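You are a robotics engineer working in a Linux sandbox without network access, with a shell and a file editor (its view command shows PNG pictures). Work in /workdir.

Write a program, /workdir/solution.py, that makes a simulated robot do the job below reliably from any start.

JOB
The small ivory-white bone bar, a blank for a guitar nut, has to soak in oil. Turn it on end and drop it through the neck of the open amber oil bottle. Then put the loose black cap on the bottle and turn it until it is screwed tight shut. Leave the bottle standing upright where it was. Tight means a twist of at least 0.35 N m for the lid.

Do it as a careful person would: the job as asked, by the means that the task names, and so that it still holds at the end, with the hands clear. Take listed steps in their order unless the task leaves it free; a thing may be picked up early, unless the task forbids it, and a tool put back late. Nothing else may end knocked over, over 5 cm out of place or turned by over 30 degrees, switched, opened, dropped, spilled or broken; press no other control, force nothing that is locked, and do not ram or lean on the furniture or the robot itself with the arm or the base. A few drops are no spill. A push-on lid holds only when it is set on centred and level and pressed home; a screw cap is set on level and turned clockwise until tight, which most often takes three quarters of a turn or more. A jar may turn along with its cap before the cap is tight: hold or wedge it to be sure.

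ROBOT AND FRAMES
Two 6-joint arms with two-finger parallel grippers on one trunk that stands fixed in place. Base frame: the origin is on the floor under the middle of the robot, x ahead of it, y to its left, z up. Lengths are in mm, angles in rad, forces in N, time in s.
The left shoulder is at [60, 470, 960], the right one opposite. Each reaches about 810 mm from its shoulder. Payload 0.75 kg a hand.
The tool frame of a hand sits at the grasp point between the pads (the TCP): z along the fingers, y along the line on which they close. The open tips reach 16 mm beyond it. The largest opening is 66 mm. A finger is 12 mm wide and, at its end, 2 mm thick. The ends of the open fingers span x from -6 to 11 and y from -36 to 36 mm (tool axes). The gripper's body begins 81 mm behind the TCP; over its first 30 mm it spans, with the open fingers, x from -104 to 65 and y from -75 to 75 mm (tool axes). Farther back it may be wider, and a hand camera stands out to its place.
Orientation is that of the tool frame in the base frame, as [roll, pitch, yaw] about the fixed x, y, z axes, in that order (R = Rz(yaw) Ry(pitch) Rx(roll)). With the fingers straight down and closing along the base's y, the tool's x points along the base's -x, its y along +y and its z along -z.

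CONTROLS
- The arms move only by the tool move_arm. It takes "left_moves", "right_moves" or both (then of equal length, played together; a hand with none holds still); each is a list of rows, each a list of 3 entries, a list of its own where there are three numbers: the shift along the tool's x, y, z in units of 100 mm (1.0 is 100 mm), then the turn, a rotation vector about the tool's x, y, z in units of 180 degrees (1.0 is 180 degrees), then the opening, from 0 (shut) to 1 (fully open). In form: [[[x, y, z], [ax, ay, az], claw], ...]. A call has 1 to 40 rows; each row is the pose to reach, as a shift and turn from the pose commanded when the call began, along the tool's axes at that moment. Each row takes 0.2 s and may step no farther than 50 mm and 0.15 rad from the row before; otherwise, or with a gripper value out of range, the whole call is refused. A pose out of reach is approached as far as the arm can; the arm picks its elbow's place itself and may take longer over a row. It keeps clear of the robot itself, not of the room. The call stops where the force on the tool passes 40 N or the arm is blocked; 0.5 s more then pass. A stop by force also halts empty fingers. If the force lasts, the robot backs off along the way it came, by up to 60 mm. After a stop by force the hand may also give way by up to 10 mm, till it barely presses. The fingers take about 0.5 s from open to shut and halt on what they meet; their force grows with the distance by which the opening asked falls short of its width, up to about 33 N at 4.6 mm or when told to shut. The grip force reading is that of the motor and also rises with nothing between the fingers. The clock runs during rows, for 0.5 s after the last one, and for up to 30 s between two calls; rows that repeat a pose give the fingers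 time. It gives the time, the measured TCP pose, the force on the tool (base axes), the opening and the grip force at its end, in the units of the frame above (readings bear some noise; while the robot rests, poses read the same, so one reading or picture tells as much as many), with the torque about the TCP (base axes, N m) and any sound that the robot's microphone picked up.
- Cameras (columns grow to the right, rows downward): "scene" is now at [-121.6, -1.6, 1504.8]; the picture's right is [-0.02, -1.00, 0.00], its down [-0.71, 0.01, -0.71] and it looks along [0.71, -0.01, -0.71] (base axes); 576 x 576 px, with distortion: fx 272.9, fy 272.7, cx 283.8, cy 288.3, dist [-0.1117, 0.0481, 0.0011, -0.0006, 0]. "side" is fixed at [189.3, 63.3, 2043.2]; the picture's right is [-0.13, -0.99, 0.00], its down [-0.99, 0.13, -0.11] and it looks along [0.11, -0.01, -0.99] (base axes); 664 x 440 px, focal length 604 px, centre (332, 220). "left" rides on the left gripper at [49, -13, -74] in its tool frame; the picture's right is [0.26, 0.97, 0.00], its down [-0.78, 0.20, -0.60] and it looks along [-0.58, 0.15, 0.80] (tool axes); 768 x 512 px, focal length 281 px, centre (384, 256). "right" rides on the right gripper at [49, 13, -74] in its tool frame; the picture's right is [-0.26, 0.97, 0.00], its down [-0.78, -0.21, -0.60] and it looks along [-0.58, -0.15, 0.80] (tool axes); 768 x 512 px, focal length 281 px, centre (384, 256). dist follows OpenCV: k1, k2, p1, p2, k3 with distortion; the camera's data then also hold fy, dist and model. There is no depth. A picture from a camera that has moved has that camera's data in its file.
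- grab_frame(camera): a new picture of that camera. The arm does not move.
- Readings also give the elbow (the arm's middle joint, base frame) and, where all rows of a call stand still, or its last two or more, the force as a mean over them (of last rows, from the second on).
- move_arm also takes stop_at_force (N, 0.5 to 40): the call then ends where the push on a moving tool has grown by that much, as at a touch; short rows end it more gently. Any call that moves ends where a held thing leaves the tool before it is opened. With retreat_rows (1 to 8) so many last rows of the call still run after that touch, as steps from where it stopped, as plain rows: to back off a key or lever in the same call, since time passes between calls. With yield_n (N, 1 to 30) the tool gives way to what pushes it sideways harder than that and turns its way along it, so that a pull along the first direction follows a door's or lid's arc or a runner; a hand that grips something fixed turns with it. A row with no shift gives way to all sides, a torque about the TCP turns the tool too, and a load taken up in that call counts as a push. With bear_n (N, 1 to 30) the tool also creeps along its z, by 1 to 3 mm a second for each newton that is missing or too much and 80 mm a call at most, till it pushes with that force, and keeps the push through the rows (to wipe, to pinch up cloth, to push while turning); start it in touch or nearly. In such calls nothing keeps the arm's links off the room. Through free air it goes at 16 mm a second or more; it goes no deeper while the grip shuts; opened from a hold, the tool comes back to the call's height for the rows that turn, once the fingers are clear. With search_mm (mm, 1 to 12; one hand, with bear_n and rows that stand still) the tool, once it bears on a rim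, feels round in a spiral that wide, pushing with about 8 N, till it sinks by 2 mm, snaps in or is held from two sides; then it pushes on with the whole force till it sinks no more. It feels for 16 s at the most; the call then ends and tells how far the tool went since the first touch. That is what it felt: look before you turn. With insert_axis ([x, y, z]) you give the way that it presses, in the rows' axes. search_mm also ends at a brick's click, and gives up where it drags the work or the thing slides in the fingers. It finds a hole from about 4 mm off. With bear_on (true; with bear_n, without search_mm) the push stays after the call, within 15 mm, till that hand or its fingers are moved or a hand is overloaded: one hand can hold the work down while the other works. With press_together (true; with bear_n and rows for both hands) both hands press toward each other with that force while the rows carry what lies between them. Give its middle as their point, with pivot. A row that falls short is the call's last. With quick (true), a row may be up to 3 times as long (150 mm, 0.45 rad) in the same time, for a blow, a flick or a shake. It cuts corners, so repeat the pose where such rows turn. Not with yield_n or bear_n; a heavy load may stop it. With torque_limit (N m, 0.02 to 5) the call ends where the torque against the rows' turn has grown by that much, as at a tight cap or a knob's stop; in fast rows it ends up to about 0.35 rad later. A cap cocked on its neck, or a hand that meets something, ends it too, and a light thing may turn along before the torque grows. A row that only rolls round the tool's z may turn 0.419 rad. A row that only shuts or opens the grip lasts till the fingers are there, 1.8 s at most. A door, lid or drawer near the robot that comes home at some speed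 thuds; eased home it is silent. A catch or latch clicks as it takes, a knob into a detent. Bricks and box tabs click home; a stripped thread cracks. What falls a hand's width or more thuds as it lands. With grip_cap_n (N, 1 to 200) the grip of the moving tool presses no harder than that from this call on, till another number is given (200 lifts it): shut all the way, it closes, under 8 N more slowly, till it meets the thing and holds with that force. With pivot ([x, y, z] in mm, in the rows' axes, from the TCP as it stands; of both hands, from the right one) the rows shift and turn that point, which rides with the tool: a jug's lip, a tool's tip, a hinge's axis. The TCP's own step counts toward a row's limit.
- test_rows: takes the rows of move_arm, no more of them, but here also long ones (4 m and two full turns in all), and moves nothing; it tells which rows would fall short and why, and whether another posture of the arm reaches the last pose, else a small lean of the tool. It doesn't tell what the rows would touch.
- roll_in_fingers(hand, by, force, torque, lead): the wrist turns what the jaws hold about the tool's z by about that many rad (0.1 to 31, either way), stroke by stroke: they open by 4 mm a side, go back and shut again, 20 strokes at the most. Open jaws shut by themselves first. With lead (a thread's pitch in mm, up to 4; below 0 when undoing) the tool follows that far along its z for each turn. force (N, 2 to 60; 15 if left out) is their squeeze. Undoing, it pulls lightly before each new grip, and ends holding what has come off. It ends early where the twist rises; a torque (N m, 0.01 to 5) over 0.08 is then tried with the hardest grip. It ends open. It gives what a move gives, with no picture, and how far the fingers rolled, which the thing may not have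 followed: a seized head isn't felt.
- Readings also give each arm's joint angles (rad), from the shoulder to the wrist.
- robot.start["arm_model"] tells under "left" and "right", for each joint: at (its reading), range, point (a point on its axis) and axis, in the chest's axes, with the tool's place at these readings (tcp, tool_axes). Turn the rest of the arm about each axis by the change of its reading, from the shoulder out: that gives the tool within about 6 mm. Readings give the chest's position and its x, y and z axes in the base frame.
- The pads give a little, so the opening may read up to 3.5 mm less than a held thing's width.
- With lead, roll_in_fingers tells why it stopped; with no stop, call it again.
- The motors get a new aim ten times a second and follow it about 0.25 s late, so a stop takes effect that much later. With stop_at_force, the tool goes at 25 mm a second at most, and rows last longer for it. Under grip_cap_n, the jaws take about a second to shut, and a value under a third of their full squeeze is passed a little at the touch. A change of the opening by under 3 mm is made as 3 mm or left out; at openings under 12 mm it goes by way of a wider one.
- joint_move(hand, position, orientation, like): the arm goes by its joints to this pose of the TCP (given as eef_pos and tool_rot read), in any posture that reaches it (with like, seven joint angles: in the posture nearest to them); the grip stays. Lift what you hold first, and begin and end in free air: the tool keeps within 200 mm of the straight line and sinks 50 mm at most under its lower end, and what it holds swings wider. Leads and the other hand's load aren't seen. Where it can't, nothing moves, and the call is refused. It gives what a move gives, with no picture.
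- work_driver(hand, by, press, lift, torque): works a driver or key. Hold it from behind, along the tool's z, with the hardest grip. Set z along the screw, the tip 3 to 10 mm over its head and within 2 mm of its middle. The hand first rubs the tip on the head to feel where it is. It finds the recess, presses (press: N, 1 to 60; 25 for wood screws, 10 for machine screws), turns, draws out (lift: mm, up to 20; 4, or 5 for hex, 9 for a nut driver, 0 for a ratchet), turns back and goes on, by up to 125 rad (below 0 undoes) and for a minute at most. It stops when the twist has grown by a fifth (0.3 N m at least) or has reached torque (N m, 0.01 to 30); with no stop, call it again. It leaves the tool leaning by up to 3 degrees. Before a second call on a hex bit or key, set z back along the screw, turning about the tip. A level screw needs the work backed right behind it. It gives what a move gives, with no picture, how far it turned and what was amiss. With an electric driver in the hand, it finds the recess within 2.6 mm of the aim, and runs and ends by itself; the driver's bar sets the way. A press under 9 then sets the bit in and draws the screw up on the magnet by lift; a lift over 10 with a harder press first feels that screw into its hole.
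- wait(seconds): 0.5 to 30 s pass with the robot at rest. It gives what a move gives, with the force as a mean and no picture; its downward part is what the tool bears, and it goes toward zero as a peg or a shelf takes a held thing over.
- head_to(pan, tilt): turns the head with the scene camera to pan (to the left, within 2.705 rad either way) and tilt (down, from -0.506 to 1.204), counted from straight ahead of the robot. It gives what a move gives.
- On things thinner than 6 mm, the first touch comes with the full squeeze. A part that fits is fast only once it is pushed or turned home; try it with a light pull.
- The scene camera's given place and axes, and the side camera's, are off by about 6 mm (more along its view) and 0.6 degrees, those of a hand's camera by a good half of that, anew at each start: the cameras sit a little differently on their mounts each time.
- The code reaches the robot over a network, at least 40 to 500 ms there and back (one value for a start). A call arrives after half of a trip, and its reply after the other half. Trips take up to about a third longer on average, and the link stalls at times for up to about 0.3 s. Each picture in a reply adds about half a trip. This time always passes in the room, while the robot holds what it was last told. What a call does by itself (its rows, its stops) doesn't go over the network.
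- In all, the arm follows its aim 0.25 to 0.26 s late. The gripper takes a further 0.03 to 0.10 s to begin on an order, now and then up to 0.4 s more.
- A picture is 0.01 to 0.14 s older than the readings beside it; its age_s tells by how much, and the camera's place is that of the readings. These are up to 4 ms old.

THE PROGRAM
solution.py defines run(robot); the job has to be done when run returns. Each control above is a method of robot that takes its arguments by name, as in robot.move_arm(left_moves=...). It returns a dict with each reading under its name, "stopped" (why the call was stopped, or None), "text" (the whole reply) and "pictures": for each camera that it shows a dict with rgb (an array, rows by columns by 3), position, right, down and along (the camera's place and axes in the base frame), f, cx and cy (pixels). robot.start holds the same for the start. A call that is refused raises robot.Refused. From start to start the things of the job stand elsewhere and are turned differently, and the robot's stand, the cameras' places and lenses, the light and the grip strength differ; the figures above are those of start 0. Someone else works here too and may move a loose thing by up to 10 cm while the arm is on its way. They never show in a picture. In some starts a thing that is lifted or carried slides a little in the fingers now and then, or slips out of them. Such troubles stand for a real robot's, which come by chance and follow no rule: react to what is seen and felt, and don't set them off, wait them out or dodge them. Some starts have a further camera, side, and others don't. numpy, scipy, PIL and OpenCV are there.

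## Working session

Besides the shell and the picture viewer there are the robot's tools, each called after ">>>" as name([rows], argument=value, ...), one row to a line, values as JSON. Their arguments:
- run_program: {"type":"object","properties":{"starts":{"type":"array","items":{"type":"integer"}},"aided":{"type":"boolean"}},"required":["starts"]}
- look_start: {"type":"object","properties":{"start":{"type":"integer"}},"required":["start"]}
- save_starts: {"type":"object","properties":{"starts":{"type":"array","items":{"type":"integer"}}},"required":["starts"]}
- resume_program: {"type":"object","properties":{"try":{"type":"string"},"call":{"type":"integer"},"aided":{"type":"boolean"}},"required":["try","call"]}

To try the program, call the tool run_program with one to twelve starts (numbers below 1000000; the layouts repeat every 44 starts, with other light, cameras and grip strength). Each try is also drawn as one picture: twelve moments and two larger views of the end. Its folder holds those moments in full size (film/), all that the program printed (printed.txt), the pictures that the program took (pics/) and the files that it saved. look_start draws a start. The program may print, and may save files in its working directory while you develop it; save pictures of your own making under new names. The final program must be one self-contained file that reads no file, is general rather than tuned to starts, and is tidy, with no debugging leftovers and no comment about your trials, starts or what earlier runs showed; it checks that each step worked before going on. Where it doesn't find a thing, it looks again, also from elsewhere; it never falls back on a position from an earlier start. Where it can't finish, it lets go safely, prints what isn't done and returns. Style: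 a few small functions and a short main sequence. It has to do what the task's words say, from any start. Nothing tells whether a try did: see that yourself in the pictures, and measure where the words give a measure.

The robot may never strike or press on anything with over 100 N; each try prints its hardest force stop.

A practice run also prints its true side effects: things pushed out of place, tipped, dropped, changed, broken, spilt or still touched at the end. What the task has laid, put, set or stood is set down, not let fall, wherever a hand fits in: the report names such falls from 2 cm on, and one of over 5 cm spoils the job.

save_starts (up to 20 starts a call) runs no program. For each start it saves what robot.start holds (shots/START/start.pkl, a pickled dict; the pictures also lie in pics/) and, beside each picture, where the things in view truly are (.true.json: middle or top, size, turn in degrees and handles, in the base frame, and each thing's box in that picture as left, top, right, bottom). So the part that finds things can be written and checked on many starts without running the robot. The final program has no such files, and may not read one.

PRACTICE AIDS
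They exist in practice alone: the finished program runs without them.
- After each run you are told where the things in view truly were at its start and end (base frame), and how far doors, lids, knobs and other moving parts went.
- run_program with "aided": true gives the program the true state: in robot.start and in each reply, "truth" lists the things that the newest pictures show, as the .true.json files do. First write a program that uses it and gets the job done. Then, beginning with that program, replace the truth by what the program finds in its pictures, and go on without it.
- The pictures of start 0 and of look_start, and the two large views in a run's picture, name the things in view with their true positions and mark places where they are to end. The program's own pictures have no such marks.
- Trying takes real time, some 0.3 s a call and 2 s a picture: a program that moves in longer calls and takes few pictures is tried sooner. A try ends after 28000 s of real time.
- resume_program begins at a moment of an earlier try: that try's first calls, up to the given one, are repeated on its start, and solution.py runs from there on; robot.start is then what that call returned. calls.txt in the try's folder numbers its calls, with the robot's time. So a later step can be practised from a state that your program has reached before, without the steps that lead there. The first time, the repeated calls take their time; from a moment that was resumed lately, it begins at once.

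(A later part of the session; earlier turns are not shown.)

>>> run_program(starts=[841432,90077,832945,845111,572796,72370,319622,68047,803480,192884,418409,605178], aided=false)

```text
start 841432: the program ran to its end; ended at 651 s after 333 calls; force stops 0; side effects: none; picture: runs/035_start841432/film.png
truly, at the start (base frame, mm): bone nut blank middle [596.0, -218.0, 904.0], turned 119.0 degrees; fretboard oil bottle middle [382.0, -132.0, 964.0], turned 124.0 degrees; outer handscrew handle middle [423.0, -495.0, 926.0], turned to -0.0 degrees (shut 0.0, open 360.0); lid middle [540.0, -80.0, 908.0], turned 90.0 degrees
truly, at the end (base frame, mm): bone nut blank middle [383.0, -133.0, 926.0], turned 144.0 degrees; fretboard oil bottle middle [384.0, -132.0, 964.0], turned 121.0 degrees; blue masking tape roll middle [449.0, -572.0, 971.0], turned 90.0 degrees; outer handscrew handle middle [423.0, -495.0, 926.0], turned to -0.0 degrees (shut 0.0, open 360.0); handscrew jaw middle [431.0, -576.0, 925.0], turned to -0.0 degrees (shut -12.0, open 38.0); wooden handscrew clamp middle [467.0, -614.0, 925.0], turned 27.0 degrees; inner handscrew handle middle [505.0, -657.0, 927.0], turned to -0.0 degrees (shut 0.0, open 360.0); steel hook rule middle [375.0, -745.0, 907.0], turned -20.0 degrees; lid middle [384.0, -132.0, 1024.0], turned -173.0 degrees; blue pencil middle [554.0, -607.0, 906.0], turned 18.0 degrees; fret spacing card middle [601.0, -498.0, 902.0], turned 28.0 degrees; spiral notepad middle [509.0, -715.0, 905.0], turned 24.0 degrees
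truly, parts that move: outer handscrew handle turns from 0 (shut) to 360 (open) degrees: -0 at the start, -0 to -0 on the way, -0 at the end; handscrew jaw turns from -12 (shut) to 38 (open) degrees: -0 at the start, -0 to -0 on the way, -0 at the end; inner handscrew handle turns from 0 (shut) to 360 (open) degrees: -0 at the start, -0 to -0 on the way, -0 at the end
Could not drop the bar into the bottle: the bar is no longer where it was.
Done.

start 90077: the program ran to its end; ended at 791 s after 376 calls; force stops 0; side effects: none; picture: runs/035_start90077/film.png
truly, at the start (base frame, mm): bone nut blank middle [458.0, 213.0, 904.0], turned 128.0 degrees; fretboard oil bottle middle [297.0, -45.0, 964.0], turned 78.0 degrees; mahogany offcut middle [310.0, 538.0, 933.0], turned -135.0 degrees; blue pencil middle [446.0, 457.0, 906.0], turned -162.0 degrees; fret spacing card middle [399.0, 348.0, 902.0], turned -152.0 degrees; inner handscrew handle middle [495.0, 507.0, 927.0], turned to -0.0 degrees (shut 0.0, open 360.0); blue masking tape roll middle [551.0, 422.0, 971.0], turned -90.0 degrees; wooden handscrew clamp middle [533.0, 464.0, 925.0], turned -153.0 degrees; spiral notepad middle [491.0, 565.0, 905.0], turned -156.0 degrees; loose ebony fretboard middle [481.0, 652.0, 912.0], turned -177.0 degrees; handscrew jaw middle [569.0, 426.0, 925.0], turned to -0.0 degrees (shut -12.0, open 38.0); green bench mat middle [466.0, 667.0, 901.0], turned -90.0 degrees; outer handscrew handle middle [577.0, 345.0, 926.0], turned to -0.0 degrees (shut 0.0, open 360.0); small glue bottle middle [492.0, 694.0, 911.0], turned -178.0 degrees; guitar neck middle [344.0, 836.0, 976.0], turned 18.0 degrees; black eraser middle [583.0, 704.0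, 914.0], turned -84.0 degrees
truly, at the end (base frame, mm): bone nut blank middle [298.0, -48.0, 926.0], turned -110.0 degrees; fretboard oil bottle middle [300.0, -50.0, 964.0], turned 82.0 degrees; mahogany offcut middle [310.0, 538.0, 933.0], turned -135.0 degrees; blue pencil middle [446.0, 457.0, 906.0], turned -162.0 degrees; fret spacing card middle [399.0, 348.0, 902.0], turned -152.0 degrees; inner handscrew handle middle [495.0, 507.0, 927.0], turned to -0.0 degrees (shut 0.0, open 360.0); blue masking tape roll middle [551.0, 422.0, 971.0], turned -90.0 degrees; wooden handscrew clamp middle [533.0, 464.0, 925.0], turned -153.0 degrees; spiral notepad middle [491.0, 565.0, 905.0], turned -156.0 degrees; loose ebony fretboard middle [481.0, 652.0, 912.0], turned -177.0 degrees; handscrew jaw middle [569.0, 426.0, 925.0], turned to -0.0 degrees (shut -12.0, open 38.0); green bench mat middle [466.0, 667.0, 901.0], turned -90.0 degrees; outer handscrew handle middle [577.0, 345.0, 926.0], turned to -0.0 degrees (shut 0.0, open 360.0); small glue bottle middle [492.0, 694.0, 911.0], turned -178.0 degrees; guitar neck middle [344.0, 836.0, 976.0], turned 18.0 degrees; lid middle [300.0, -50.0, 1024.0], turned -132.0 degrees
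truly, parts that move: inner handscrew handle turns from 0 (shut) to 360 (open) degrees: -0 at the start, -0 to -0 on the way, -0 at the end; handscrew jaw turns from -12 (shut) to 38 (open) degrees: -0 at the start, -0 to -0 on the way, -0 at the end; outer handscrew handle turns from 0 (shut) to 360 (open) degrees: -0 at the start, -0 to -0 on the way, -0 at the end; blue bar clamp pad slides from 0 (shut) to 25 (open) mm: -0 at the start, -0 to -0 on the way, -0 at the end; blue bar clamp jaw slides from 0 (shut) to 420 (open) mm: 0 at the start, 0 to 0 on the way, 0 at the end; blue bar clamp handle turns from 0 (shut) to 360 (open) degrees: -0 at the start, -0 to -0 on the way, -0 at the end; grey bar clamp handle turns from 0 (shut) to 360 (open) degrees: 0 at the start, 0 to 0 on the way, 0 at the end
Could not drop the bar into the bottle: the bar is no longer where it was.
Done.

start 832945: the program ran to its end; ended at 552 s after 286 calls; force stops 0; side effects: none; picture: runs/035_start832945/film.png
truly, at the start (base frame, mm): bone nut blank middle [417.0, 115.0, 904.0], turned -104.0 degrees; fretboard oil bottle middle [499.0, -65.0, 964.0], turned -118.0 degrees; mahogany offcut middle [310.0, 438.0, 933.0], turned -135.0 degrees; loose ebony fretboard middle [481.0, 552.0, 912.0], turned -177.0 degrees; inner handscrew handle middle [495.0, 407.0, 927.0], turned to -0.0 degrees (shut 0.0, open 360.0); blue pencil middle [446.0, 357.0, 906.0], turned -162.0 degrees; spiral notepad middle [491.0, 465.0, 905.0], turned -156.0 degrees; green bench mat middle [466.0, 567.0, 901.0], turned -90.0 degrees; guitar neck middle [344.0, 736.0, 976.0], turned 18.0 degrees; wooden handscrew clamp middle [533.0, 364.0, 925.0], turned -153.0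 degrees; small glue bottle middle [492.0, 594.0, 911.0], turned -178.0 degrees; blue masking tape roll middle [551.0, 322.0, 971.0], turned -90.0 degrees; fret spacing card middle [399.0, 248.0, 902.0], turned -152.0 degrees; handscrew jaw middle [569.0, 326.0, 925.0], turned to -0.0 degrees (shut -12.0, open 38.0); black eraser middle [583.0, 604.0, 914.0], turned -84.0 degrees; try square middle [586.0, 558.0, 911.0], turned -73.0 degrees
truly, at the end (base frame, mm): bone nut blank middle [503.0, -59.0, 921.0], turned 49.0 degrees; fretboard oil bottle middle [500.0, -57.0, 964.0], turned -116.0 degrees; mahogany offcut middle [310.0, 438.0, 933.0], turned -135.0 degrees; loose ebony fretboard middle [481.0, 552.0, 912.0], turned -177.0 degrees; inner handscrew handle middle [495.0, 407.0, 927.0], turned to -0.0 degrees (shut 0.0, open 360.0); blue pencil middle [446.0, 357.0, 906.0], turned -162.0 degrees; spiral notepad middle [491.0, 465.0, 905.0], turned -156.0 degrees; green bench mat middle [466.0, 567.0, 901.0], turned -90.0 degrees; guitar neck middle [344.0, 736.0, 976.0], turned 18.0 degrees; wooden handscrew clamp middle [533.0, 364.0, 925.0], turned -153.0 degrees; small glue bottle middle [492.0, 594.0, 911.0], turned -178.0 degrees; blue masking tape roll middle [551.0, 322.0, 971.0], turned -90.0 degrees; fret spacing card middle [399.0, 248.0, 902.0], turned -152.0 degrees; handscrew jaw middle [569.0, 326.0, 925.0], turned to -0.0 degrees (shut -12.0, open 38.0); black eraser middle [583.0, 604.0, 914.0], turned -84.0 degrees; try square middle [586.0, 558.0, 911.0], turned -73.0 degrees
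truly, parts that move: inner handscrew handle turns from 0 (shut) to 360 (open) degrees: -0 at the start, -0 to -0 on the way, -0 at the end; handscrew jaw turns from -12 (shut) to 38 (open) degrees: -0 at the start, -0 to -0 on the way, -0 at the end; outer handscrew handle turns from 0 (shut) to 360 (open) degrees: -0 at the start, -0 to -0 on the way, -0 at the end; blue bar clamp pad slides from 0 (shut) to 25 (open) mm: -0 at the start, -0 to -0 on the way, -0 at the end; blue bar clamp jaw slides from 0 (shut) to 420 (open) mm: 0 at the start, 0 to 0 on the way, 0 at the end; blue bar clamp handle turns from 0 (shut) to 360 (open) degrees: -0 at the start, -0 to -0 on the way, -0 at the end
Done.

start 845111: the program did not end by itself; ended at 127 s after 87 calls; force stops 0; side effects: none; picture: runs/035_start845111/film.png
truly, at the start (base frame, mm): bone nut blank middle [419.0, 168.0, 904.0], turned -73.0 degrees; fretboard oil bottle middle [456.0, 73.0, 964.0], turned -23.0 degrees; mahogany offcut middle [310.0, 488.0, 933.0], turned -135.0 degrees; blue pencil middle [446.0, 407.0, 906.0], turned -162.0 degrees; inner handscrew handle middle [495.0, 457.0, 927.0], turned to -0.0 degrees (shut 0.0, open 360.0); spiral notepad middle [491.0, 515.0, 905.0], turned -156.0 degrees; fret spacing card middle [399.0, 298.0, 902.0], turned -152.0 degrees; loose ebony fretboard middle [481.0, 602.0, 912.0], turned -177.0 degrees; blue masking tape roll middle [551.0, 372.0, 971.0], turned -90.0 degrees; wooden handscrew clamp middle [533.0, 414.0, 925.0], turned -153.0 degrees; green bench mat middle [466.0, 617.0, 901.0], turned -90.0 degrees; small glue bottle middle [492.0, 644.0, 911.0], turned -178.0 degrees; handscrew jaw middle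 [569.0, 376.0, 925.0], turned to -0.0 degrees (shut -12.0, open 38.0); guitar neck middle [344.0, 786.0, 976.0], turned 18.0 degrees; outer handscrew handle middle [577.0, 295.0, 926.0], turned to -0.0 degrees (shut 0.0, open 360.0); black eraser middle [583.0, 654.0, 914.0], turned -84.0 degrees
truly, at the end (base frame, mm): bone nut blank middle [419.0, 168.0, 904.0], turned -73.0 degrees; fretboard oil bottle middle [456.0, 73.0, 964.0], turned -23.0 degrees; mahogany offcut middle [310.0, 488.0, 933.0], turned -135.0 degrees; blue pencil middle [446.0, 407.0, 906.0], turned -162.0 degrees; inner handscrew handle middle [495.0, 457.0, 927.0], turned to -0.0 degrees (shut 0.0, open 360.0); spiral notepad middle [491.0, 515.0, 905.0], turned -156.0 degrees; fret spacing card middle [399.0, 298.0, 902.0], turned -152.0 degrees; loose ebony fretboard middle [481.0, 602.0, 912.0], turned -177.0 degrees; blue masking tape roll middle [551.0, 372.0, 971.0], turned -90.0 degrees; wooden handscrew clamp middle [533.0, 414.0, 925.0], turned -153.0 degrees; green bench mat middle [466.0, 617.0, 901.0], turned -90.0 degrees; small glue bottle middle [492.0, 644.0, 911.0], turned -178.0 degrees; handscrew jaw middle [569.0, 376.0, 925.0], turned to -0.0 degrees (shut -12.0, open 38.0); guitar neck middle [344.0, 786.0, 976.0], turned 18.0 degrees; outer handscrew handle middle [577.0, 295.0, 926.0], turned to -0.0 degrees (shut 0.0, open 360.0); black eraser middle [583.0, 654.0, 914.0], turned -84.0 degrees
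truly, parts that move: inner handscrew handle turns from 0 (shut) to 360 (open) degrees: -0 at the start, -0 to -0 on the way, -0 at the end; handscrew jaw turns from -12 (shut) to 38 (open) degrees: -0 at the start, -0 to -0 on the way, -0 at the end; outer handscrew handle turns from 0 (shut) to 360 (open) degrees: -0 at the start, -0 to -0 on the way, -0 at the end; blue bar clamp pad slides from 0 (shut) to 25 (open) mm: -0 at the start, -0 to -0 on the way, -0 at the end; blue bar clamp jaw slides from 0 (shut) to 420 (open) mm: 0 at the start, 0 to 0 on the way, 0 at the end; blue bar clamp handle turns from 0 (shut) to 360 (open) degrees: -0 at the start, -0 to -0 on the way, -0 at the end

start 572796: the program ran to its end; ended at 563 s after 277 calls; force stops 0; side effects: none; picture: runs/035_start572796/film.png
truly, at the start (base frame, mm): bone nut blank middle [652.0, 117.0, 904.0], turned -45.0 degrees; fretboard oil bottle middle [461.0, 90.0, 964.0], turned 108.0 degrees; mahogany offcut middle [310.0, 488.0, 933.0], turned -135.0 degrees; blue pencil middle [446.0, 407.0, 906.0], turned -162.0 degrees; inner handscrew handle middle [495.0, 457.0, 927.0], turned to -0.0 degrees (shut 0.0, open 360.0); spiral notepad middle [491.0, 515.0, 905.0], turned -156.0 degrees; fret spacing card middle [399.0, 298.0, 902.0], turned -152.0 degrees; loose ebony fretboard middle [481.0, 602.0, 912.0], turned -177.0 degrees; blue masking tape roll middle [551.0, 372.0, 971.0], turned -90.0 degrees; wooden handscrew clamp middle [533.0, 414.0, 925.0], turned -153.0 degrees; green bench mat middle [466.0, 617.0, 901.0], turned -90.0 degrees; small glue bottle middle [492.0, 644.0, 911.0], turned -178.0 degrees; handscrew jaw middle [569.0, 376.0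, 925.0], turned to -0.0 degrees (shut -12.0, open 38.0); guitar neck middle [344.0, 786.0, 976.0], turned 18.0 degrees; outer handscrew handle middle [577.0, 295.0, 926.0], turned to -0.0 degrees (shut 0.0, open 360.0); black eraser middle [583.0, 654.0, 914.0], turned -84.0 degrees
truly, at the end (base frame, mm): bone nut blank middle [463.0, 92.0, 926.0], turned -75.0 degrees; fretboard oil bottle middle [464.0, 94.0, 964.0], turned 111.0 degrees; mahogany offcut middle [310.0, 488.0, 933.0], turned -135.0 degrees; blue pencil middle [446.0, 407.0, 906.0], turned -162.0 degrees; inner handscrew handle middle [495.0, 457.0, 927.0], turned to -0.0 degrees (shut 0.0, open 360.0); spiral notepad middle [491.0, 515.0, 905.0], turned -156.0 degrees; fret spacing card middle [399.0, 298.0, 902.0], turned -152.0 degrees; loose ebony fretboard middle [481.0, 602.0, 912.0], turned -177.0 degrees; blue masking tape roll middle [551.0, 372.0, 971.0], turned -90.0 degrees; wooden handscrew clamp middle [533.0, 414.0, 925.0], turned -153.0 degrees; green bench mat middle [466.0, 617.0, 901.0], turned -90.0 degrees; small glue bottle middle [492.0, 644.0, 911.0], turned -178.0 degrees; handscrew jaw middle [569.0, 376.0, 925.0], turned to -0.0 degrees (shut -12.0, open 38.0); outer handscrew handle middle [577.0, 295.0, 926.0], turned to -0.0 degrees (shut 0.0, open 360.0); black eraser middle [583.0, 654.0, 914.0], turned -84.0 degrees; try square middle [586.0, 608.0, 911.0], turned -73.0 degrees
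truly, parts that move: inner handscrew handle turns from 0 (shut) to 360 (open) degrees: -0 at the start, -0 to -0 on the way, -0 at the end; handscrew jaw turns from -12 (shut) to 38 (open) degrees: -0 at the start, -0 to -0 on the way, -0 at the end; outer handscrew handle turns from 0 (shut) to 360 (open) degrees: -0 at the start, -0 to -0 on the way, -0 at the end; blue bar clamp pad slides from 0 (shut) to 25 (open) mm: -0 at the start, -0 to -0 on the way, -0 at the end; blue bar clamp jaw slides from 0 (shut) to 420 (open) mm: 0 at the start, 0 to 0 on the way, 0 at the end; blue bar clamp handle turns from 0 (shut) to 360 (open) degrees: -0 at the start, -0 to -0 on the way, -0 at the end; grey bar clamp handle turns from 0 (shut) to 360 (open) degrees: 0 at the start, 0 to 0 on the way, 0 at the end; grey bar clamp jaw slides from 0 (shut) to 420 (open) mm: 0 at the start, 0 to 0 on the way, 0 at the end
Done.

start 72370: the program ran to its end; ended at 825 s after 402 calls; force stops 0; side effects: none; picture: runs/035_start72370/film.png
truly, at the start (base frame, mm): bone nut blank middle [316.0, 197.0, 904.0], turned -19.0 degrees; fretboard oil bottle middle [486.0, 96.0, 964.0], turned 83.0 degrees; mahogany offcut middle [310.0, 538.0, 933.0], turned -135.0 degrees; blue pencil middle [446.0, 457.0, 906.0], turned -162.0 degrees; fret spacing card middle [399.0, 348.0, 902.0], turned -152.0 degrees; inner handscrew handle middle [495.0, 507.0, 927.0], turned to -0.0 degrees (shut 0.0, open 360.0); blue masking tape roll middle [551.0, 422.0, 971.0], turned -90.0 degrees; wooden handscrew clamp middle [533.0, 464.0, 925.0], turned -153.0 degrees; spiral notepad middle [491.0, 565.0, 905.0], turned -156.0 degrees; loose ebony fretboard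 middle [481.0, 652.0, 912.0], turned -177.0 degrees; handscrew jaw middle [569.0, 426.0, 925.0], turned to -0.0 degrees (shut -12.0, open 38.0); green bench mat middle [466.0, 667.0, 901.0], turned -90.0 degrees; outer handscrew handle middle [577.0, 345.0, 926.0], turned to -0.0 degrees (shut 0.0, open 360.0); small glue bottle middle [492.0, 694.0, 911.0], turned -178.0 degrees; guitar neck middle [344.0, 836.0, 976.0], turned 18.0 degrees; black eraser middle [583.0, 704.0, 914.0], turned -84.0 degrees
truly, at the end (base frame, mm): bone nut blank middle [481.0, 101.0, 926.0], turned 152.0 degrees; fretboard oil bottle middle [488.0, 95.0, 964.0], turned 77.0 degrees; mahogany offcut middle [310.0, 538.0, 933.0], turned -135.0 degrees; blue pencil middle [446.0, 457.0, 906.0], turned -162.0 degrees; fret spacing card middle [399.0, 348.0, 902.0], turned -152.0 degrees; inner handscrew handle middle [495.0, 507.0, 927.0], turned to -0.0 degrees (shut 0.0, open 360.0); blue masking tape roll middle [551.0, 422.0, 971.0], turned -90.0 degrees; wooden handscrew clamp middle [533.0, 464.0, 925.0], turned -153.0 degrees; spiral notepad middle [491.0, 565.0, 905.0], turned -156.0 degrees; loose ebony fretboard middle [481.0, 652.0, 912.0], turned -177.0 degrees; handscrew jaw middle [569.0, 426.0, 925.0], turned to -0.0 degrees (shut -12.0, open 38.0); green bench mat middle [466.0, 667.0, 901.0], turned -90.0 degrees; outer handscrew handle middle [577.0, 345.0, 926.0], turned to -0.0 degrees (shut 0.0, open 360.0); small glue bottle middle [492.0, 694.0, 911.0], turned -178.0 degrees; guitar neck middle [344.0, 836.0, 976.0], turned 18.0 degrees; lid middle [488.0, 95.0, 1024.0], turned -9.0 degrees
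truly, parts that move: inner handscrew handle turns from 0 (shut) to 360 (open) degrees: -0 at the start, -0 to -0 on the way, -0 at the end; handscrew jaw turns from -12 (shut) to 38 (open) degrees: -0 at the start, -0 to -0 on the way, -0 at the end; outer handscrew handle turns from 0 (shut) to 360 (open) degrees: -0 at the start, -0 to -0 on the way, -0 at the end; blue bar clamp pad slides from 0 (shut) to 25 (open) mm: -0 at the start, -0 to -0 on the way, -0 at the end; blue bar clamp jaw slides from 0 (shut) to 420 (open) mm: 0 at the start, 0 to 0 on the way, 0 at the end; blue bar clamp handle turns from 0 (shut) to 360 (open) degrees: -0 at the start, -0 to -0 on the way, -0 at the end; grey bar clamp handle turns from 0 (shut) to 360 (open) degrees: 0 at the start, 0 to 0 on the way, 0 at the end; grey bar clamp jaw slides from 0 (shut) to 420 (open) mm: 0 at the start, 0 to 0 on the way, 0 at the end
Could not drop the bar into the bottle: the bar is no longer where it was.
Could not stand the bottle back: the bottle is not back in its place.
Done.

start 319622: the program ran to its end; ended at 605 s after 291 calls; force stops 0; side effects: none; picture: runs/035_start319622/film.png
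truly, at the start (base frame, mm): bone nut blank middle [375.0, 2.0, 904.0], turned 179.0 degrees; fretboard oil bottle middle [308.0, 41.0, 964.0], turned -64.0 degrees; mahogany offcut middle [310.0, 438.0, 933.0], turned -135.0 degrees; loose ebony fretboard middle [481.0, 552.0, 912.0], turned -177.0 degrees; inner handscrew handle middle [495.0, 407.0, 927.0], turned to -0.0 degrees (shut 0.0, open 360.0); blue pencil middle [446.0, 357.0, 906.0], turned -162.0 degrees; spiral notepad middle [491.0, 465.0, 905.0], turned -156.0 degrees; green bench mat middle [466.0, 567.0, 901.0], turned -90.0 degrees; guitar neck middle [344.0, 736.0, 976.0], turned 18.0 degrees; wooden handscrew clamp middle [533.0, 364.0, 925.0], turned -153.0 degrees; small glue bottle middle [492.0, 594.0, 911.0], turned -178.0 degrees; blue masking tape roll middle [551.0, 322.0, 971.0], turned -90.0 degrees; fret spacing card middle [399.0, 248.0, 902.0], turned -152.0 degrees; handscrew jaw middle [569.0, 326.0, 925.0], turned to -0.0 degrees (shut -12.0, open 38.0); black eraser middle [583.0, 604.0, 914.0], turned -84.0 degrees; try square middle [586.0, 558.0, 911.0], turned -73.0 degrees
truly, at the end (base frame, mm): bone nut blank middle [310.0, 44.0, 926.0], turned 35.0 degrees; fretboard oil bottle middle [310.0, 45.0, 964.0], turned -62.0 degrees; mahogany offcut middle [310.0, 438.0, 933.0], turned -135.0 degrees; loose ebony fretboard middle [481.0, 552.0, 912.0], turned -177.0 degrees; inner handscrew handle middle [495.0, 407.0, 927.0], turned to -0.0 degrees (shut 0.0, open 360.0); blue pencil middle [446.0, 357.0, 906.0], turned -162.0 degrees; spiral notepad middle [491.0, 465.0, 905.0], turned -156.0 degrees; green bench mat middle [466.0, 567.0, 901.0], turned -90.0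 degrees; guitar neck middle [344.0, 736.0, 976.0], turned 18.0 degrees; wooden handscrew clamp middle [533.0, 364.0, 925.0], turned -153.0 degrees; small glue bottle middle [492.0, 594.0, 911.0], turned -178.0 degrees; blue masking tape roll middle [551.0, 322.0, 971.0], turned -90.0 degrees; fret spacing card middle [399.0, 248.0, 902.0], turned -152.0 degrees; handscrew jaw middle [569.0, 326.0, 925.0], turned to -0.0 degrees (shut -12.0, open 38.0); black eraser middle [583.0, 604.0, 914.0], turned -84.0 degrees; try square middle [586.0, 558.0, 911.0], turned -73.0 degrees
truly, parts that move: inner handscrew handle turns from 0 (shut) to 360 (open) degrees: -0 at the start, -0 to -0 on the way, -0 at the end; handscrew jaw turns from -12 (shut) to 38 (open) degrees: -0 at the start, -0 to -0 on the way, -0 at the end; outer handscrew handle turns from 0 (shut) to 360 (open) degrees: -0 at the start, -0 to -0 on the way, -0 at the end; blue bar clamp pad slides from 0 (shut) to 25 (open) mm: -0 at the start, -0 to -0 on the way, -0 at the end; blue bar clamp jaw slides from 0 (shut) to 420 (open) mm: 0 at the start, 0 to 0 on the way, 0 at the end; blue bar clamp handle turns from 0 (shut) to 360 (open) degrees: -0 at the start, -0 to -0 on the way, -0 at the end
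Done.

start 68047: the program ran to its end; ended at 593 s after 290 calls; force stops 0; side effects: none; picture: runs/035_start68047/film.png
truly, at the start (base frame, mm): bone nut blank middle [561.0, 105.0, 904.0], turned 56.0 degrees; fretboard oil bottle middle [540.0, 28.0, 964.0], turned 124.0 degrees; mahogany offcut middle [360.0, 438.0, 933.0], turned -135.0 degrees; loose ebony fretboard middle [531.0, 552.0, 912.0], turned -177.0 degrees; blue pencil middle [496.0, 357.0, 906.0], turned -162.0 degrees; inner handscrew handle middle [545.0, 407.0, 927.0], turned to -0.0 degrees (shut 0.0, open 360.0); green bench mat middle [516.0, 567.0, 901.0], turned -90.0 degrees; spiral notepad middle [541.0, 465.0, 905.0], turned -156.0 degrees; guitar neck middle [394.0, 736.0, 976.0], turned 18.0 degrees; fret spacing card middle [449.0, 248.0, 902.0], turned -152.0 degrees; small glue bottle middle [542.0, 594.0, 911.0], turned -178.0 degrees; wooden handscrew clamp middle [583.0, 364.0, 925.0], turned -153.0 degrees; blue masking tape roll middle [601.0, 322.0, 971.0], turned -90.0 degrees; handscrew jaw middle [619.0, 326.0, 925.0], turned to -0.0 degrees (shut -12.0, open 38.0); black eraser middle [633.0, 604.0, 914.0], turned -84.0 degrees; try square middle [636.0, 558.0, 911.0], turned -73.0 degrees
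truly, at the end (base frame, mm): bone nut blank middle [535.0, 26.0, 926.0], turned 141.0 degrees; fretboard oil bottle middle [540.0, 25.0, 964.0], turned 114.0 degrees; mahogany offcut middle [360.0, 438.0, 933.0], turned -135.0 degrees; loose ebony fretboard middle [531.0, 552.0, 912.0], turned -177.0 degrees; blue pencil middle [496.0, 357.0, 906.0], turned -162.0 degrees; inner handscrew handle middle [545.0, 407.0, 927.0], turned to -0.0 degrees (shut 0.0, open 360.0); green bench mat middle [516.0, 567.0, 901.0], turned -90.0 degrees; spiral notepad middle [541.0, 465.0, 905.0], turned -156.0 degrees; guitar neck middle [394.0, 736.0, 976.0], turned 18.0 degrees; fret spacing card middle [449.0, 248.0, 902.0], turned -152.0 degrees; small glue bottle middle [542.0, 594.0, 911.0], turned -178.0 degrees; wooden handscrew clamp middle [583.0, 364.0, 925.0], turned -153.0 degrees; blue masking tape roll middle [601.0, 322.0, 971.0], turned -90.0 degrees; handscrew jaw middle [619.0, 326.0, 925.0], turned to -0.0 degrees (shut -12.0, open 38.0); black eraser middle [633.0, 604.0, 914.0], turned -84.0 degrees; try square middle [636.0, 558.0, 911.0], turned -73.0 degrees
truly, parts that move: inner handscrew handle turns from 0 (shut) to 360 (open) degrees: -0 at the start, -0 to -0 on the way, -0 at the end; handscrew jaw turns from -12 (shut) to 38 (open) degrees: -0 at the start, -0 to -0 on the way, -0 at the end; outer handscrew handle turns from 0 (shut) to 360 (open) degrees: -0 at the start, -0 to -0 on the way, -0 at the end; blue bar clamp jaw slides from 0 (shut) to 420 (open) mm: 0 at the start, 0 to 0 on the way, 0 at the end; blue bar clamp handle turns from 0 (shut) to 360 (open) degrees: -0 at the start, -0 to -0 on the way, -0 at the end; blue bar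 clamp pad slides from 0 (shut) to 25 (open) mm: -0 at the start, -0 to -0 on the way, -0 at the end; grey bar clamp handle turns from 0 (shut) to 360 (open) degrees: 0 at the start, 0 to 0 on the way, 0 at the end; grey bar clamp jaw slides from 0 (shut) to 420 (open) mm: 0 at the start, 0 to 0 on the way, 0 at the end
Done.

start 803480: the program did not end by itself; ended at 106 s after 78 calls; force stops 0; side effects: none; picture: runs/035_start803480/film.png
truly, at the start (base frame, mm): bone nut blank middle [397.0, -167.0, 904.0], turned 85.0 degrees; fretboard oil bottle middle [345.0, -57.0, 964.0], turned 22.0 degrees; blue masking tape roll middle [449.0, -572.0, 971.0], turned 90.0 degrees; outer handscrew handle middle [423.0, -495.0, 926.0], turned to -0.0 degrees (shut 0.0, open 360.0); handscrew jaw middle [431.0, -576.0, 925.0], turned to -0.0 degrees (shut -12.0, open 38.0); wooden handscrew clamp middle [467.0, -614.0, 925.0], turned 27.0 degrees; inner handscrew handle middle [505.0, -657.0, 927.0], turned to -0.0 degrees (shut 0.0, open 360.0); steel hook rule middle [375.0, -745.0, 907.0], turned -20.0 degrees; fret spacing card middle [601.0, -498.0, 902.0], turned 28.0 degrees; spiral notepad middle [509.0, -715.0, 905.0], turned 24.0 degrees
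truly, at the end (base frame, mm): bone nut blank middle [397.0, -167.0, 904.0], turned 85.0 degrees; fretboard oil bottle middle [345.0, -57.0, 964.0], turned 22.0 degrees; blue masking tape roll middle [449.0, -572.0, 971.0], turned 90.0 degrees; outer handscrew handle middle [423.0, -495.0, 926.0], turned to -0.0 degrees (shut 0.0, open 360.0); handscrew jaw middle [431.0, -576.0, 925.0], turned to -0.0 degrees (shut -12.0, open 38.0); wooden handscrew clamp middle [467.0, -614.0, 925.0], turned 27.0 degrees; inner handscrew handle middle [505.0, -657.0, 927.0], turned to -0.0 degrees (shut 0.0, open 360.0); steel hook rule middle [375.0, -745.0, 907.0], turned -20.0 degrees; blue pencil middle [554.0, -607.0, 906.0], turned 18.0 degrees; fret spacing card middle [601.0, -498.0, 902.0], turned 28.0 degrees; spiral notepad middle [509.0, -715.0, 905.0], turned 24.0 degrees
truly, parts that move: outer handscrew handle turns from 0 (shut) to 360 (open) degrees: -0 at the start, -0 to -0 on the way, -0 at the end; handscrew jaw turns from -12 (shut) to 38 (open) degrees: -0 at the start, -0 to -0 on the way, -0 at the end; inner handscrew handle turns from 0 (shut) to 360 (open) degrees: -0 at the start, -0 to -0 on the way, -0 at the end

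start 192884: the program ran to its end; ended at 524 s after 282 calls; force stops 0; side effects: none; picture: runs/035_start192884/film.png
truly, at the start (base frame, mm): bone nut blank middle [442.0, 121.0, 904.0], turned 104.0 degrees; fretboard oil bottle middle [525.0, 143.0, 964.0], turned 73.0 degrees; mahogany offcut middle [360.0, 538.0, 933.0], turned -135.0 degrees; fret spacing card middle [449.0, 348.0, 902.0], turned -152.0 degrees; blue pencil middle [496.0, 457.0, 906.0], turned -162.0 degrees; inner handscrew handle middle [545.0, 507.0, 927.0], turned to -0.0 degrees (shut 0.0, open 360.0); blue masking tape roll middle [601.0, 422.0, 971.0], turned -90.0 degrees; spiral notepad middle [541.0, 565.0, 905.0], turned -156.0 degrees; wooden handscrew clamp middle [583.0, 464.0, 925.0], turned -153.0 degrees; loose ebony fretboard middle [531.0, 652.0, 912.0], turned -177.0 degrees; green bench mat middle [516.0, 667.0, 901.0], turned -90.0 degrees; handscrew jaw middle [619.0, 426.0, 925.0], turned to -0.0 degrees (shut -12.0, open 38.0); outer handscrew handle middle [627.0, 345.0, 926.0], turned to -0.0 degrees (shut 0.0, open 360.0); small glue bottle middle [542.0, 694.0, 911.0], turned -178.0 degrees; guitar neck middle [394.0, 836.0, 976.0], turned 18.0 degrees
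truly, at the end (base frame, mm): bone nut blank middle [523.0, 145.0, 925.0], turned 76.0 degrees; fretboard oil bottle middle [524.0, 138.0, 964.0], turned 69.0 degrees; mahogany offcut middle [360.0, 538.0, 933.0], turned -135.0 degrees; fret spacing card middle [449.0, 348.0, 902.0], turned -152.0 degrees; blue pencil middle [496.0, 457.0, 906.0], turned -162.0 degrees; inner handscrew handle middle [545.0, 507.0, 927.0], turned to -0.0 degrees (shut 0.0, open 360.0); blue masking tape roll middle [601.0, 422.0, 971.0], turned -90.0 degrees; spiral notepad middle [541.0, 565.0, 905.0], turned -156.0 degrees; wooden handscrew clamp middle [583.0, 464.0, 925.0], turned -153.0 degrees; loose ebony fretboard middle [531.0, 652.0, 912.0], turned -177.0 degrees; green bench mat middle [516.0, 667.0, 901.0], turned -90.0 degrees; handscrew jaw middle [619.0, 426.0, 925.0], turned to -0.0 degrees (shut -12.0, open 38.0); outer handscrew handle middle [627.0, 345.0, 926.0], turned to -0.0 degrees (shut 0.0, open 360.0); small glue bottle middle [542.0, 694.0, 911.0], turned -178.0 degrees; lid middle [524.0, 138.0, 1024.0], turned 22.0 degrees; guitar neck middle [394.0, 836.0, 976.0], turned 18.0 degrees
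truly, parts that move: inner handscrew handle turns from 0 (shut) to 360 (open) degrees: -0 at the start, -0 to -0 on the way, -0 at the end; handscrew jaw turns from -12 (shut) to 38 (open) degrees: -0 at the start, -0 to -0 on the way, -0 at the end; outer handscrew handle turns from 0 (shut) to 360 (open) degrees: -0 at the start, -0 to -0 on the way, -0 at the end; blue bar clamp pad slides from 0 (shut) to 25 (open) mm: -0 at the start, -0 to -0 on the way, -0 at the end; blue bar clamp jaw slides from 0 (shut) to 420 (open) mm: 0 at the start, 0 to 0 on the way, 0 at the end; blue bar clamp handle turns from 0 (shut) to 360 (open) degrees: -0 at the start, -0 to -0 on the way, -0 at the end; grey bar clamp handle turns from 0 (shut) to 360 (open) degrees: 0 at the start, 0 to 0 on the way, 0 at the end; grey bar clamp jaw slides from 0 (shut) to 420 (open) mm: 0 at the start, 0 to 0 on the way, 0 at the end
Done.

start 418409: the program ran to its end; ended at 545 s after 289 calls; force stops 0; side effects: none; picture: runs/035_start418409/film.png
truly, at the start (base frame, mm): bone nut blank middle [563.0, 198.0, 904.0], turned 2.0 degrees; fretboard oil bottle middle [615.0, 119.0, 964.0], turned 119.0 degrees; fret spacing card middle [399.0, 398.0, 902.0], turned -152.0 degrees; lid middle [460.0, -20.0, 908.0], turned -90.0 degrees; blue masking tape roll middle [551.0, 472.0, 971.0], turned -90.0 degrees; outer handscrew handle middle [577.0, 395.0, 926.0], turned to -0.0 degrees (shut 0.0, open 360.0)
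truly, at the end (base frame, mm): bone nut blank middle [613.0, 103.0, 926.0], turned 80.0 degrees; fretboard oil bottle middle [620.0, 112.0, 964.0], turned 114.0 degrees; mahogany offcut middle [310.0, 588.0, 933.0], turned -135.0 degrees; fret spacing card middle [399.0, 398.0, 902.0], turned -152.0 degrees; blue pencil middle [446.0, 507.0, 906.0], turned -162.0 degrees; blue masking tape roll middle [551.0, 472.0, 971.0], turned -90.0 degrees; inner handscrew handle middle [495.0, 557.0, 927.0], turned to -0.0 degrees (shut 0.0, open 360.0); wooden handscrew clamp middle [533.0, 514.0, 925.0], turned -153.0 degrees; spiral notepad middle [491.0, 615.0, 905.0], turned -156.0 degrees; handscrew jaw middle [569.0, 476.0, 925.0], turned to -0.0 degrees (shut -12.0, open 38.0); outer handscrew handle middle [577.0, 395.0, 926.0], turned to -0.0 degrees (shut 0.0, open 360.0); loose ebony fretboard middle [481.0, 702.0, 912.0], turned -177.0 degrees; green bench mat middle [466.0, 717.0, 901.0], turned -90.0 degrees; small glue bottle middle [492.0, 744.0, 911.0], turned -178.0 degrees
truly, parts that move: outer handscrew handle turns from 0 (shut) to 360 (open) degrees: -0 at the start, -0 to -0 on the way, -0 at the end; blue bar clamp pad slides from 0 (shut) to 25 (open) mm: -0 at the start, -0 to -0 on the way, -0 at the end; blue bar clamp jaw slides from 0 (shut) to 420 (open) mm: 0 at the start, 0 to 0 on the way, 0 at the end; handscrew jaw turns from -12 (shut) to 38 (open) degrees: -0 at the start, -0 to -0 on the way, -0 at the end; blue bar clamp handle turns from 0 (shut) to 360 (open) degrees: -0 at the start, -0 to -0 on the way, -0 at the end; inner handscrew handle turns from 0 (shut) to 360 (open) degrees: -0 at the start, -0 to -0 on the way, -0 at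 the end
Done.

start 605178: the program ran to its end; ended at 772 s after 341 calls; force stops 0; side effects: none; picture: runs/035_start605178/film.png
truly, at the start (base frame, mm): bone nut blank middle [331.0, 130.0, 904.0], turned -42.0 degrees; fretboard oil bottle middle [495.0, 11.0, 964.0], turned -77.0 degrees; mahogany offcut middle [310.0, 538.0, 933.0], turned -135.0 degrees; blue pencil middle [446.0, 457.0, 906.0], turned -162.0 degrees; fret spacing card middle [399.0, 348.0, 902.0], turned -152.0 degrees; inner handscrew handle middle [495.0, 507.0, 927.0], turned to -0.0 degrees (shut 0.0, open 360.0); blue masking tape roll middle [551.0, 422.0, 971.0], turned -90.0 degrees; wooden handscrew clamp middle [533.0, 464.0, 925.0], turned -153.0 degrees; spiral notepad middle [491.0, 565.0, 905.0], turned -156.0 degrees; loose ebony fretboard middle [481.0, 652.0, 912.0], turned -177.0 degrees; handscrew jaw middle [569.0, 426.0, 925.0], turned to -0.0 degrees (shut -12.0, open 38.0); green bench mat middle [466.0, 667.0, 901.0], turned -90.0 degrees; outer handscrew handle middle [577.0, 345.0, 926.0], turned to -0.0 degrees (shut 0.0, open 360.0); small glue bottle middle [492.0, 694.0, 911.0], turned -178.0 degrees; guitar neck middle [344.0, 836.0, 976.0], turned 18.0 degrees; black eraser middle [583.0, 704.0, 914.0], turned -84.0 degrees
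truly, at the end (base frame, mm): bone nut blank middle [485.0, 8.0, 926.0], turned -38.0 degrees; fretboard oil bottle middle [494.0, 7.0, 964.0], turned -76.0 degrees; mahogany offcut middle [310.0, 538.0, 933.0], turned -135.0 degrees; blue pencil middle [446.0, 457.0, 906.0], turned -162.0 degrees; fret spacing card middle [399.0, 348.0, 902.0], turned -152.0 degrees; inner handscrew handle middle [495.0, 507.0, 927.0], turned to -0.0 degrees (shut 0.0, open 360.0); blue masking tape roll middle [551.0, 422.0, 971.0], turned -90.0 degrees; wooden handscrew clamp middle [533.0, 464.0, 925.0], turned -153.0 degrees; spiral notepad middle [491.0, 565.0, 905.0], turned -156.0 degrees; loose ebony fretboard middle [481.0, 652.0, 912.0], turned -177.0 degrees; handscrew jaw middle [569.0, 426.0, 925.0], turned to -0.0 degrees (shut -12.0, open 38.0); green bench mat middle [466.0, 667.0, 901.0], turned -90.0 degrees; outer handscrew handle middle [577.0, 345.0, 926.0], turned to -0.0 degrees (shut 0.0, open 360.0); small glue bottle middle [492.0, 694.0, 911.0], turned -178.0 degrees; guitar neck middle [344.0, 836.0, 976.0], turned 18.0 degrees; black eraser middle [583.0, 704.0, 914.0], turned -84.0 degrees
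truly, parts that move: inner handscrew handle turns from 0 (shut) to 360 (open) degrees: -0 at the start, -0 to -0 on the way, -0 at the end; handscrew jaw turns from -12 (shut) to 38 (open) degrees: -0 at the start, -0 to -0 on the way, -0 at the end; outer handscrew handle turns from 0 (shut) to 360 (open) degrees: -0 at the start, -0 to -0 on the way, -0 at the end; blue bar clamp pad slides from 0 (shut) to 25 (open) mm: -0 at the start, -0 to -0 on the way, -0 at the end; blue bar clamp jaw slides from 0 (shut) to 420 (open) mm: 0 at the start, 0 to 0 on the way, 0 at the end; blue bar clamp handle turns from 0 (shut) to 360 (open) degrees: -0 at the start, -0 to -0 on the way, -0 at the end; grey bar clamp pad slides from 0 (shut) to 25 (open) mm: 0 at the start, 0 to 0 on the way, 0 at the end; grey bar clamp jaw slides from 0 (shut) to 420 (open) mm: 0 at the start, 0 to 0 on the way, 0 at the end
Could not drop the bar into the bottle: the bar is no longer where it was.
Done.
```

```bash
cd /workdir; for s in 845111 803480; do d=runs/035_start$s; ls -la --time-style=full-iso $d; echo printed:; cat $d/printed.txt; tail -4 $d/calls.txt | cut -c1-200; ls $d/pics | grep -c png; ls -la --time-style=full-iso $d/pics | tail -2; done; free -m; nproc; cat /sys/fs/cgroup/memory.max /sys/fs/cgroup/memory.peak /sys/fs/cgroup/memory.events /sys/fs/cgroup/cpu.max /sys/fs/cgroup/pids.max 2>&1; dmesg 2>&1 | tail -5; ps aux --sort=-rss | head -5 | cut -c1-200
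```

```text
total 1096
drwxr-xr-x   4 agent agent    4096 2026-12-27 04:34:04.364557701 +0000 .
drwxr-xr-x 101 agent agent    4096 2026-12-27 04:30:47.460566544 +0000 ..
-rw-r--r--   1 agent agent    1618 1970-01-01 00:00:00.000000000 +0000 calls.txt
drwxr-xr-x   2 agent agent    4096 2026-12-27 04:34:02.604557780 +0000 film
-rw-r--r--   1 agent agent 1050616 1970-01-01 00:00:00.000000000 +0000 film.png
drwxr-xr-x   2 agent agent    4096 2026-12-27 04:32:50.258940707 +0000 pics
-rw-r--r--   1 agent agent       0 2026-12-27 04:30:10.749833290 +0000 printed.txt
-rw-r--r--   1 agent agent   46248 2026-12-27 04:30:10.101082321 +0000 solution.py
printed:
84 119.2 s grab_frame
85 124.2 s move_arm
86 125.6 s move_arm
87 126.6 s joint_move
26
-rw-r--r-- 1 agent agent    199 1970-01-01 00:00:00.000000000 +0000 104_right.json
-rw-r--r-- 1 agent agent 572782 1970-01-01 00:00:00.000000000 +0000 104_right.png
total 1064
drwxr-xr-x   4 agent agent    4096 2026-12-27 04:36:11.064552011 +0000 .
drwxr-xr-x 101 agent agent    4096 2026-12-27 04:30:47.460566544 +0000 ..
-rw-r--r--   1 agent agent    1430 1970-01-01 00:00:00.000000000 +0000 calls.txt
drwxr-xr-x   2 agent agent    4096 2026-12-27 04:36:09.496552082 +0000 film
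-rw-r--r--   1 agent agent 1016347 1970-01-01 00:00:00.000000000 +0000 film.png
drwxr-xr-x   2 agent agent    4096 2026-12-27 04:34:58.690392621 +0000 pics
-rw-r--r--   1 agent agent       0 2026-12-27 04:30:47.544056891 +0000 printed.txt
-rw-r--r--   1 agent agent   46248 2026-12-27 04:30:46.946016585 +0000 solution.py
printed:
75 98.6 s grab_frame
76 103.4 s move_arm
77 104.7 s move_arm
78 105.5 s joint_move
26
-rw-r--r-- 1 agent agent    197 1970-01-01 00:00:00.000000000 +0000 091_right.json
-rw-r--r-- 1 agent agent 476974 1970-01-01 00:00:00.000000000 +0000 091_right.png
               total        used        free      shared  buff/cache   available
Mem:            3984         349        3672          13         173        3634
Swap:              0           0           0
2
cat: /sys/fs/cgroup/memory.max: No such file or directory
cat: /sys/fs/cgroup/memory.peak: No such file or directory
cat: /sys/fs/cgroup/memory.events: No such file or directory
cat: /sys/fs/cgroup/cpu.max: No such file or directory
cat: /sys/fs/cgroup/pids.max: No such file or directory
bash: line 178: dmesg: command not found
USER       PID %CPU %MEM    VSZ   RSS TTY      STAT START   TIME COMMAND
root         1  0.6  0.3  66072 13712 ?        S<Ll Dec26   4:04 /process_api --firecracker-init --addr 0.0.0.0:2024 --max-ws-buffer-size 32768 --block-local-connections --log-vsock-port 5002 --contro
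agent    10174  0.0  0.1   7112  4200 ?        R    05:05   0:00 ps aux --sort=-rss
agent    10176  0.0  0.0   7696  3392 ?        S    05:05   0:00 cut -c1-200
```

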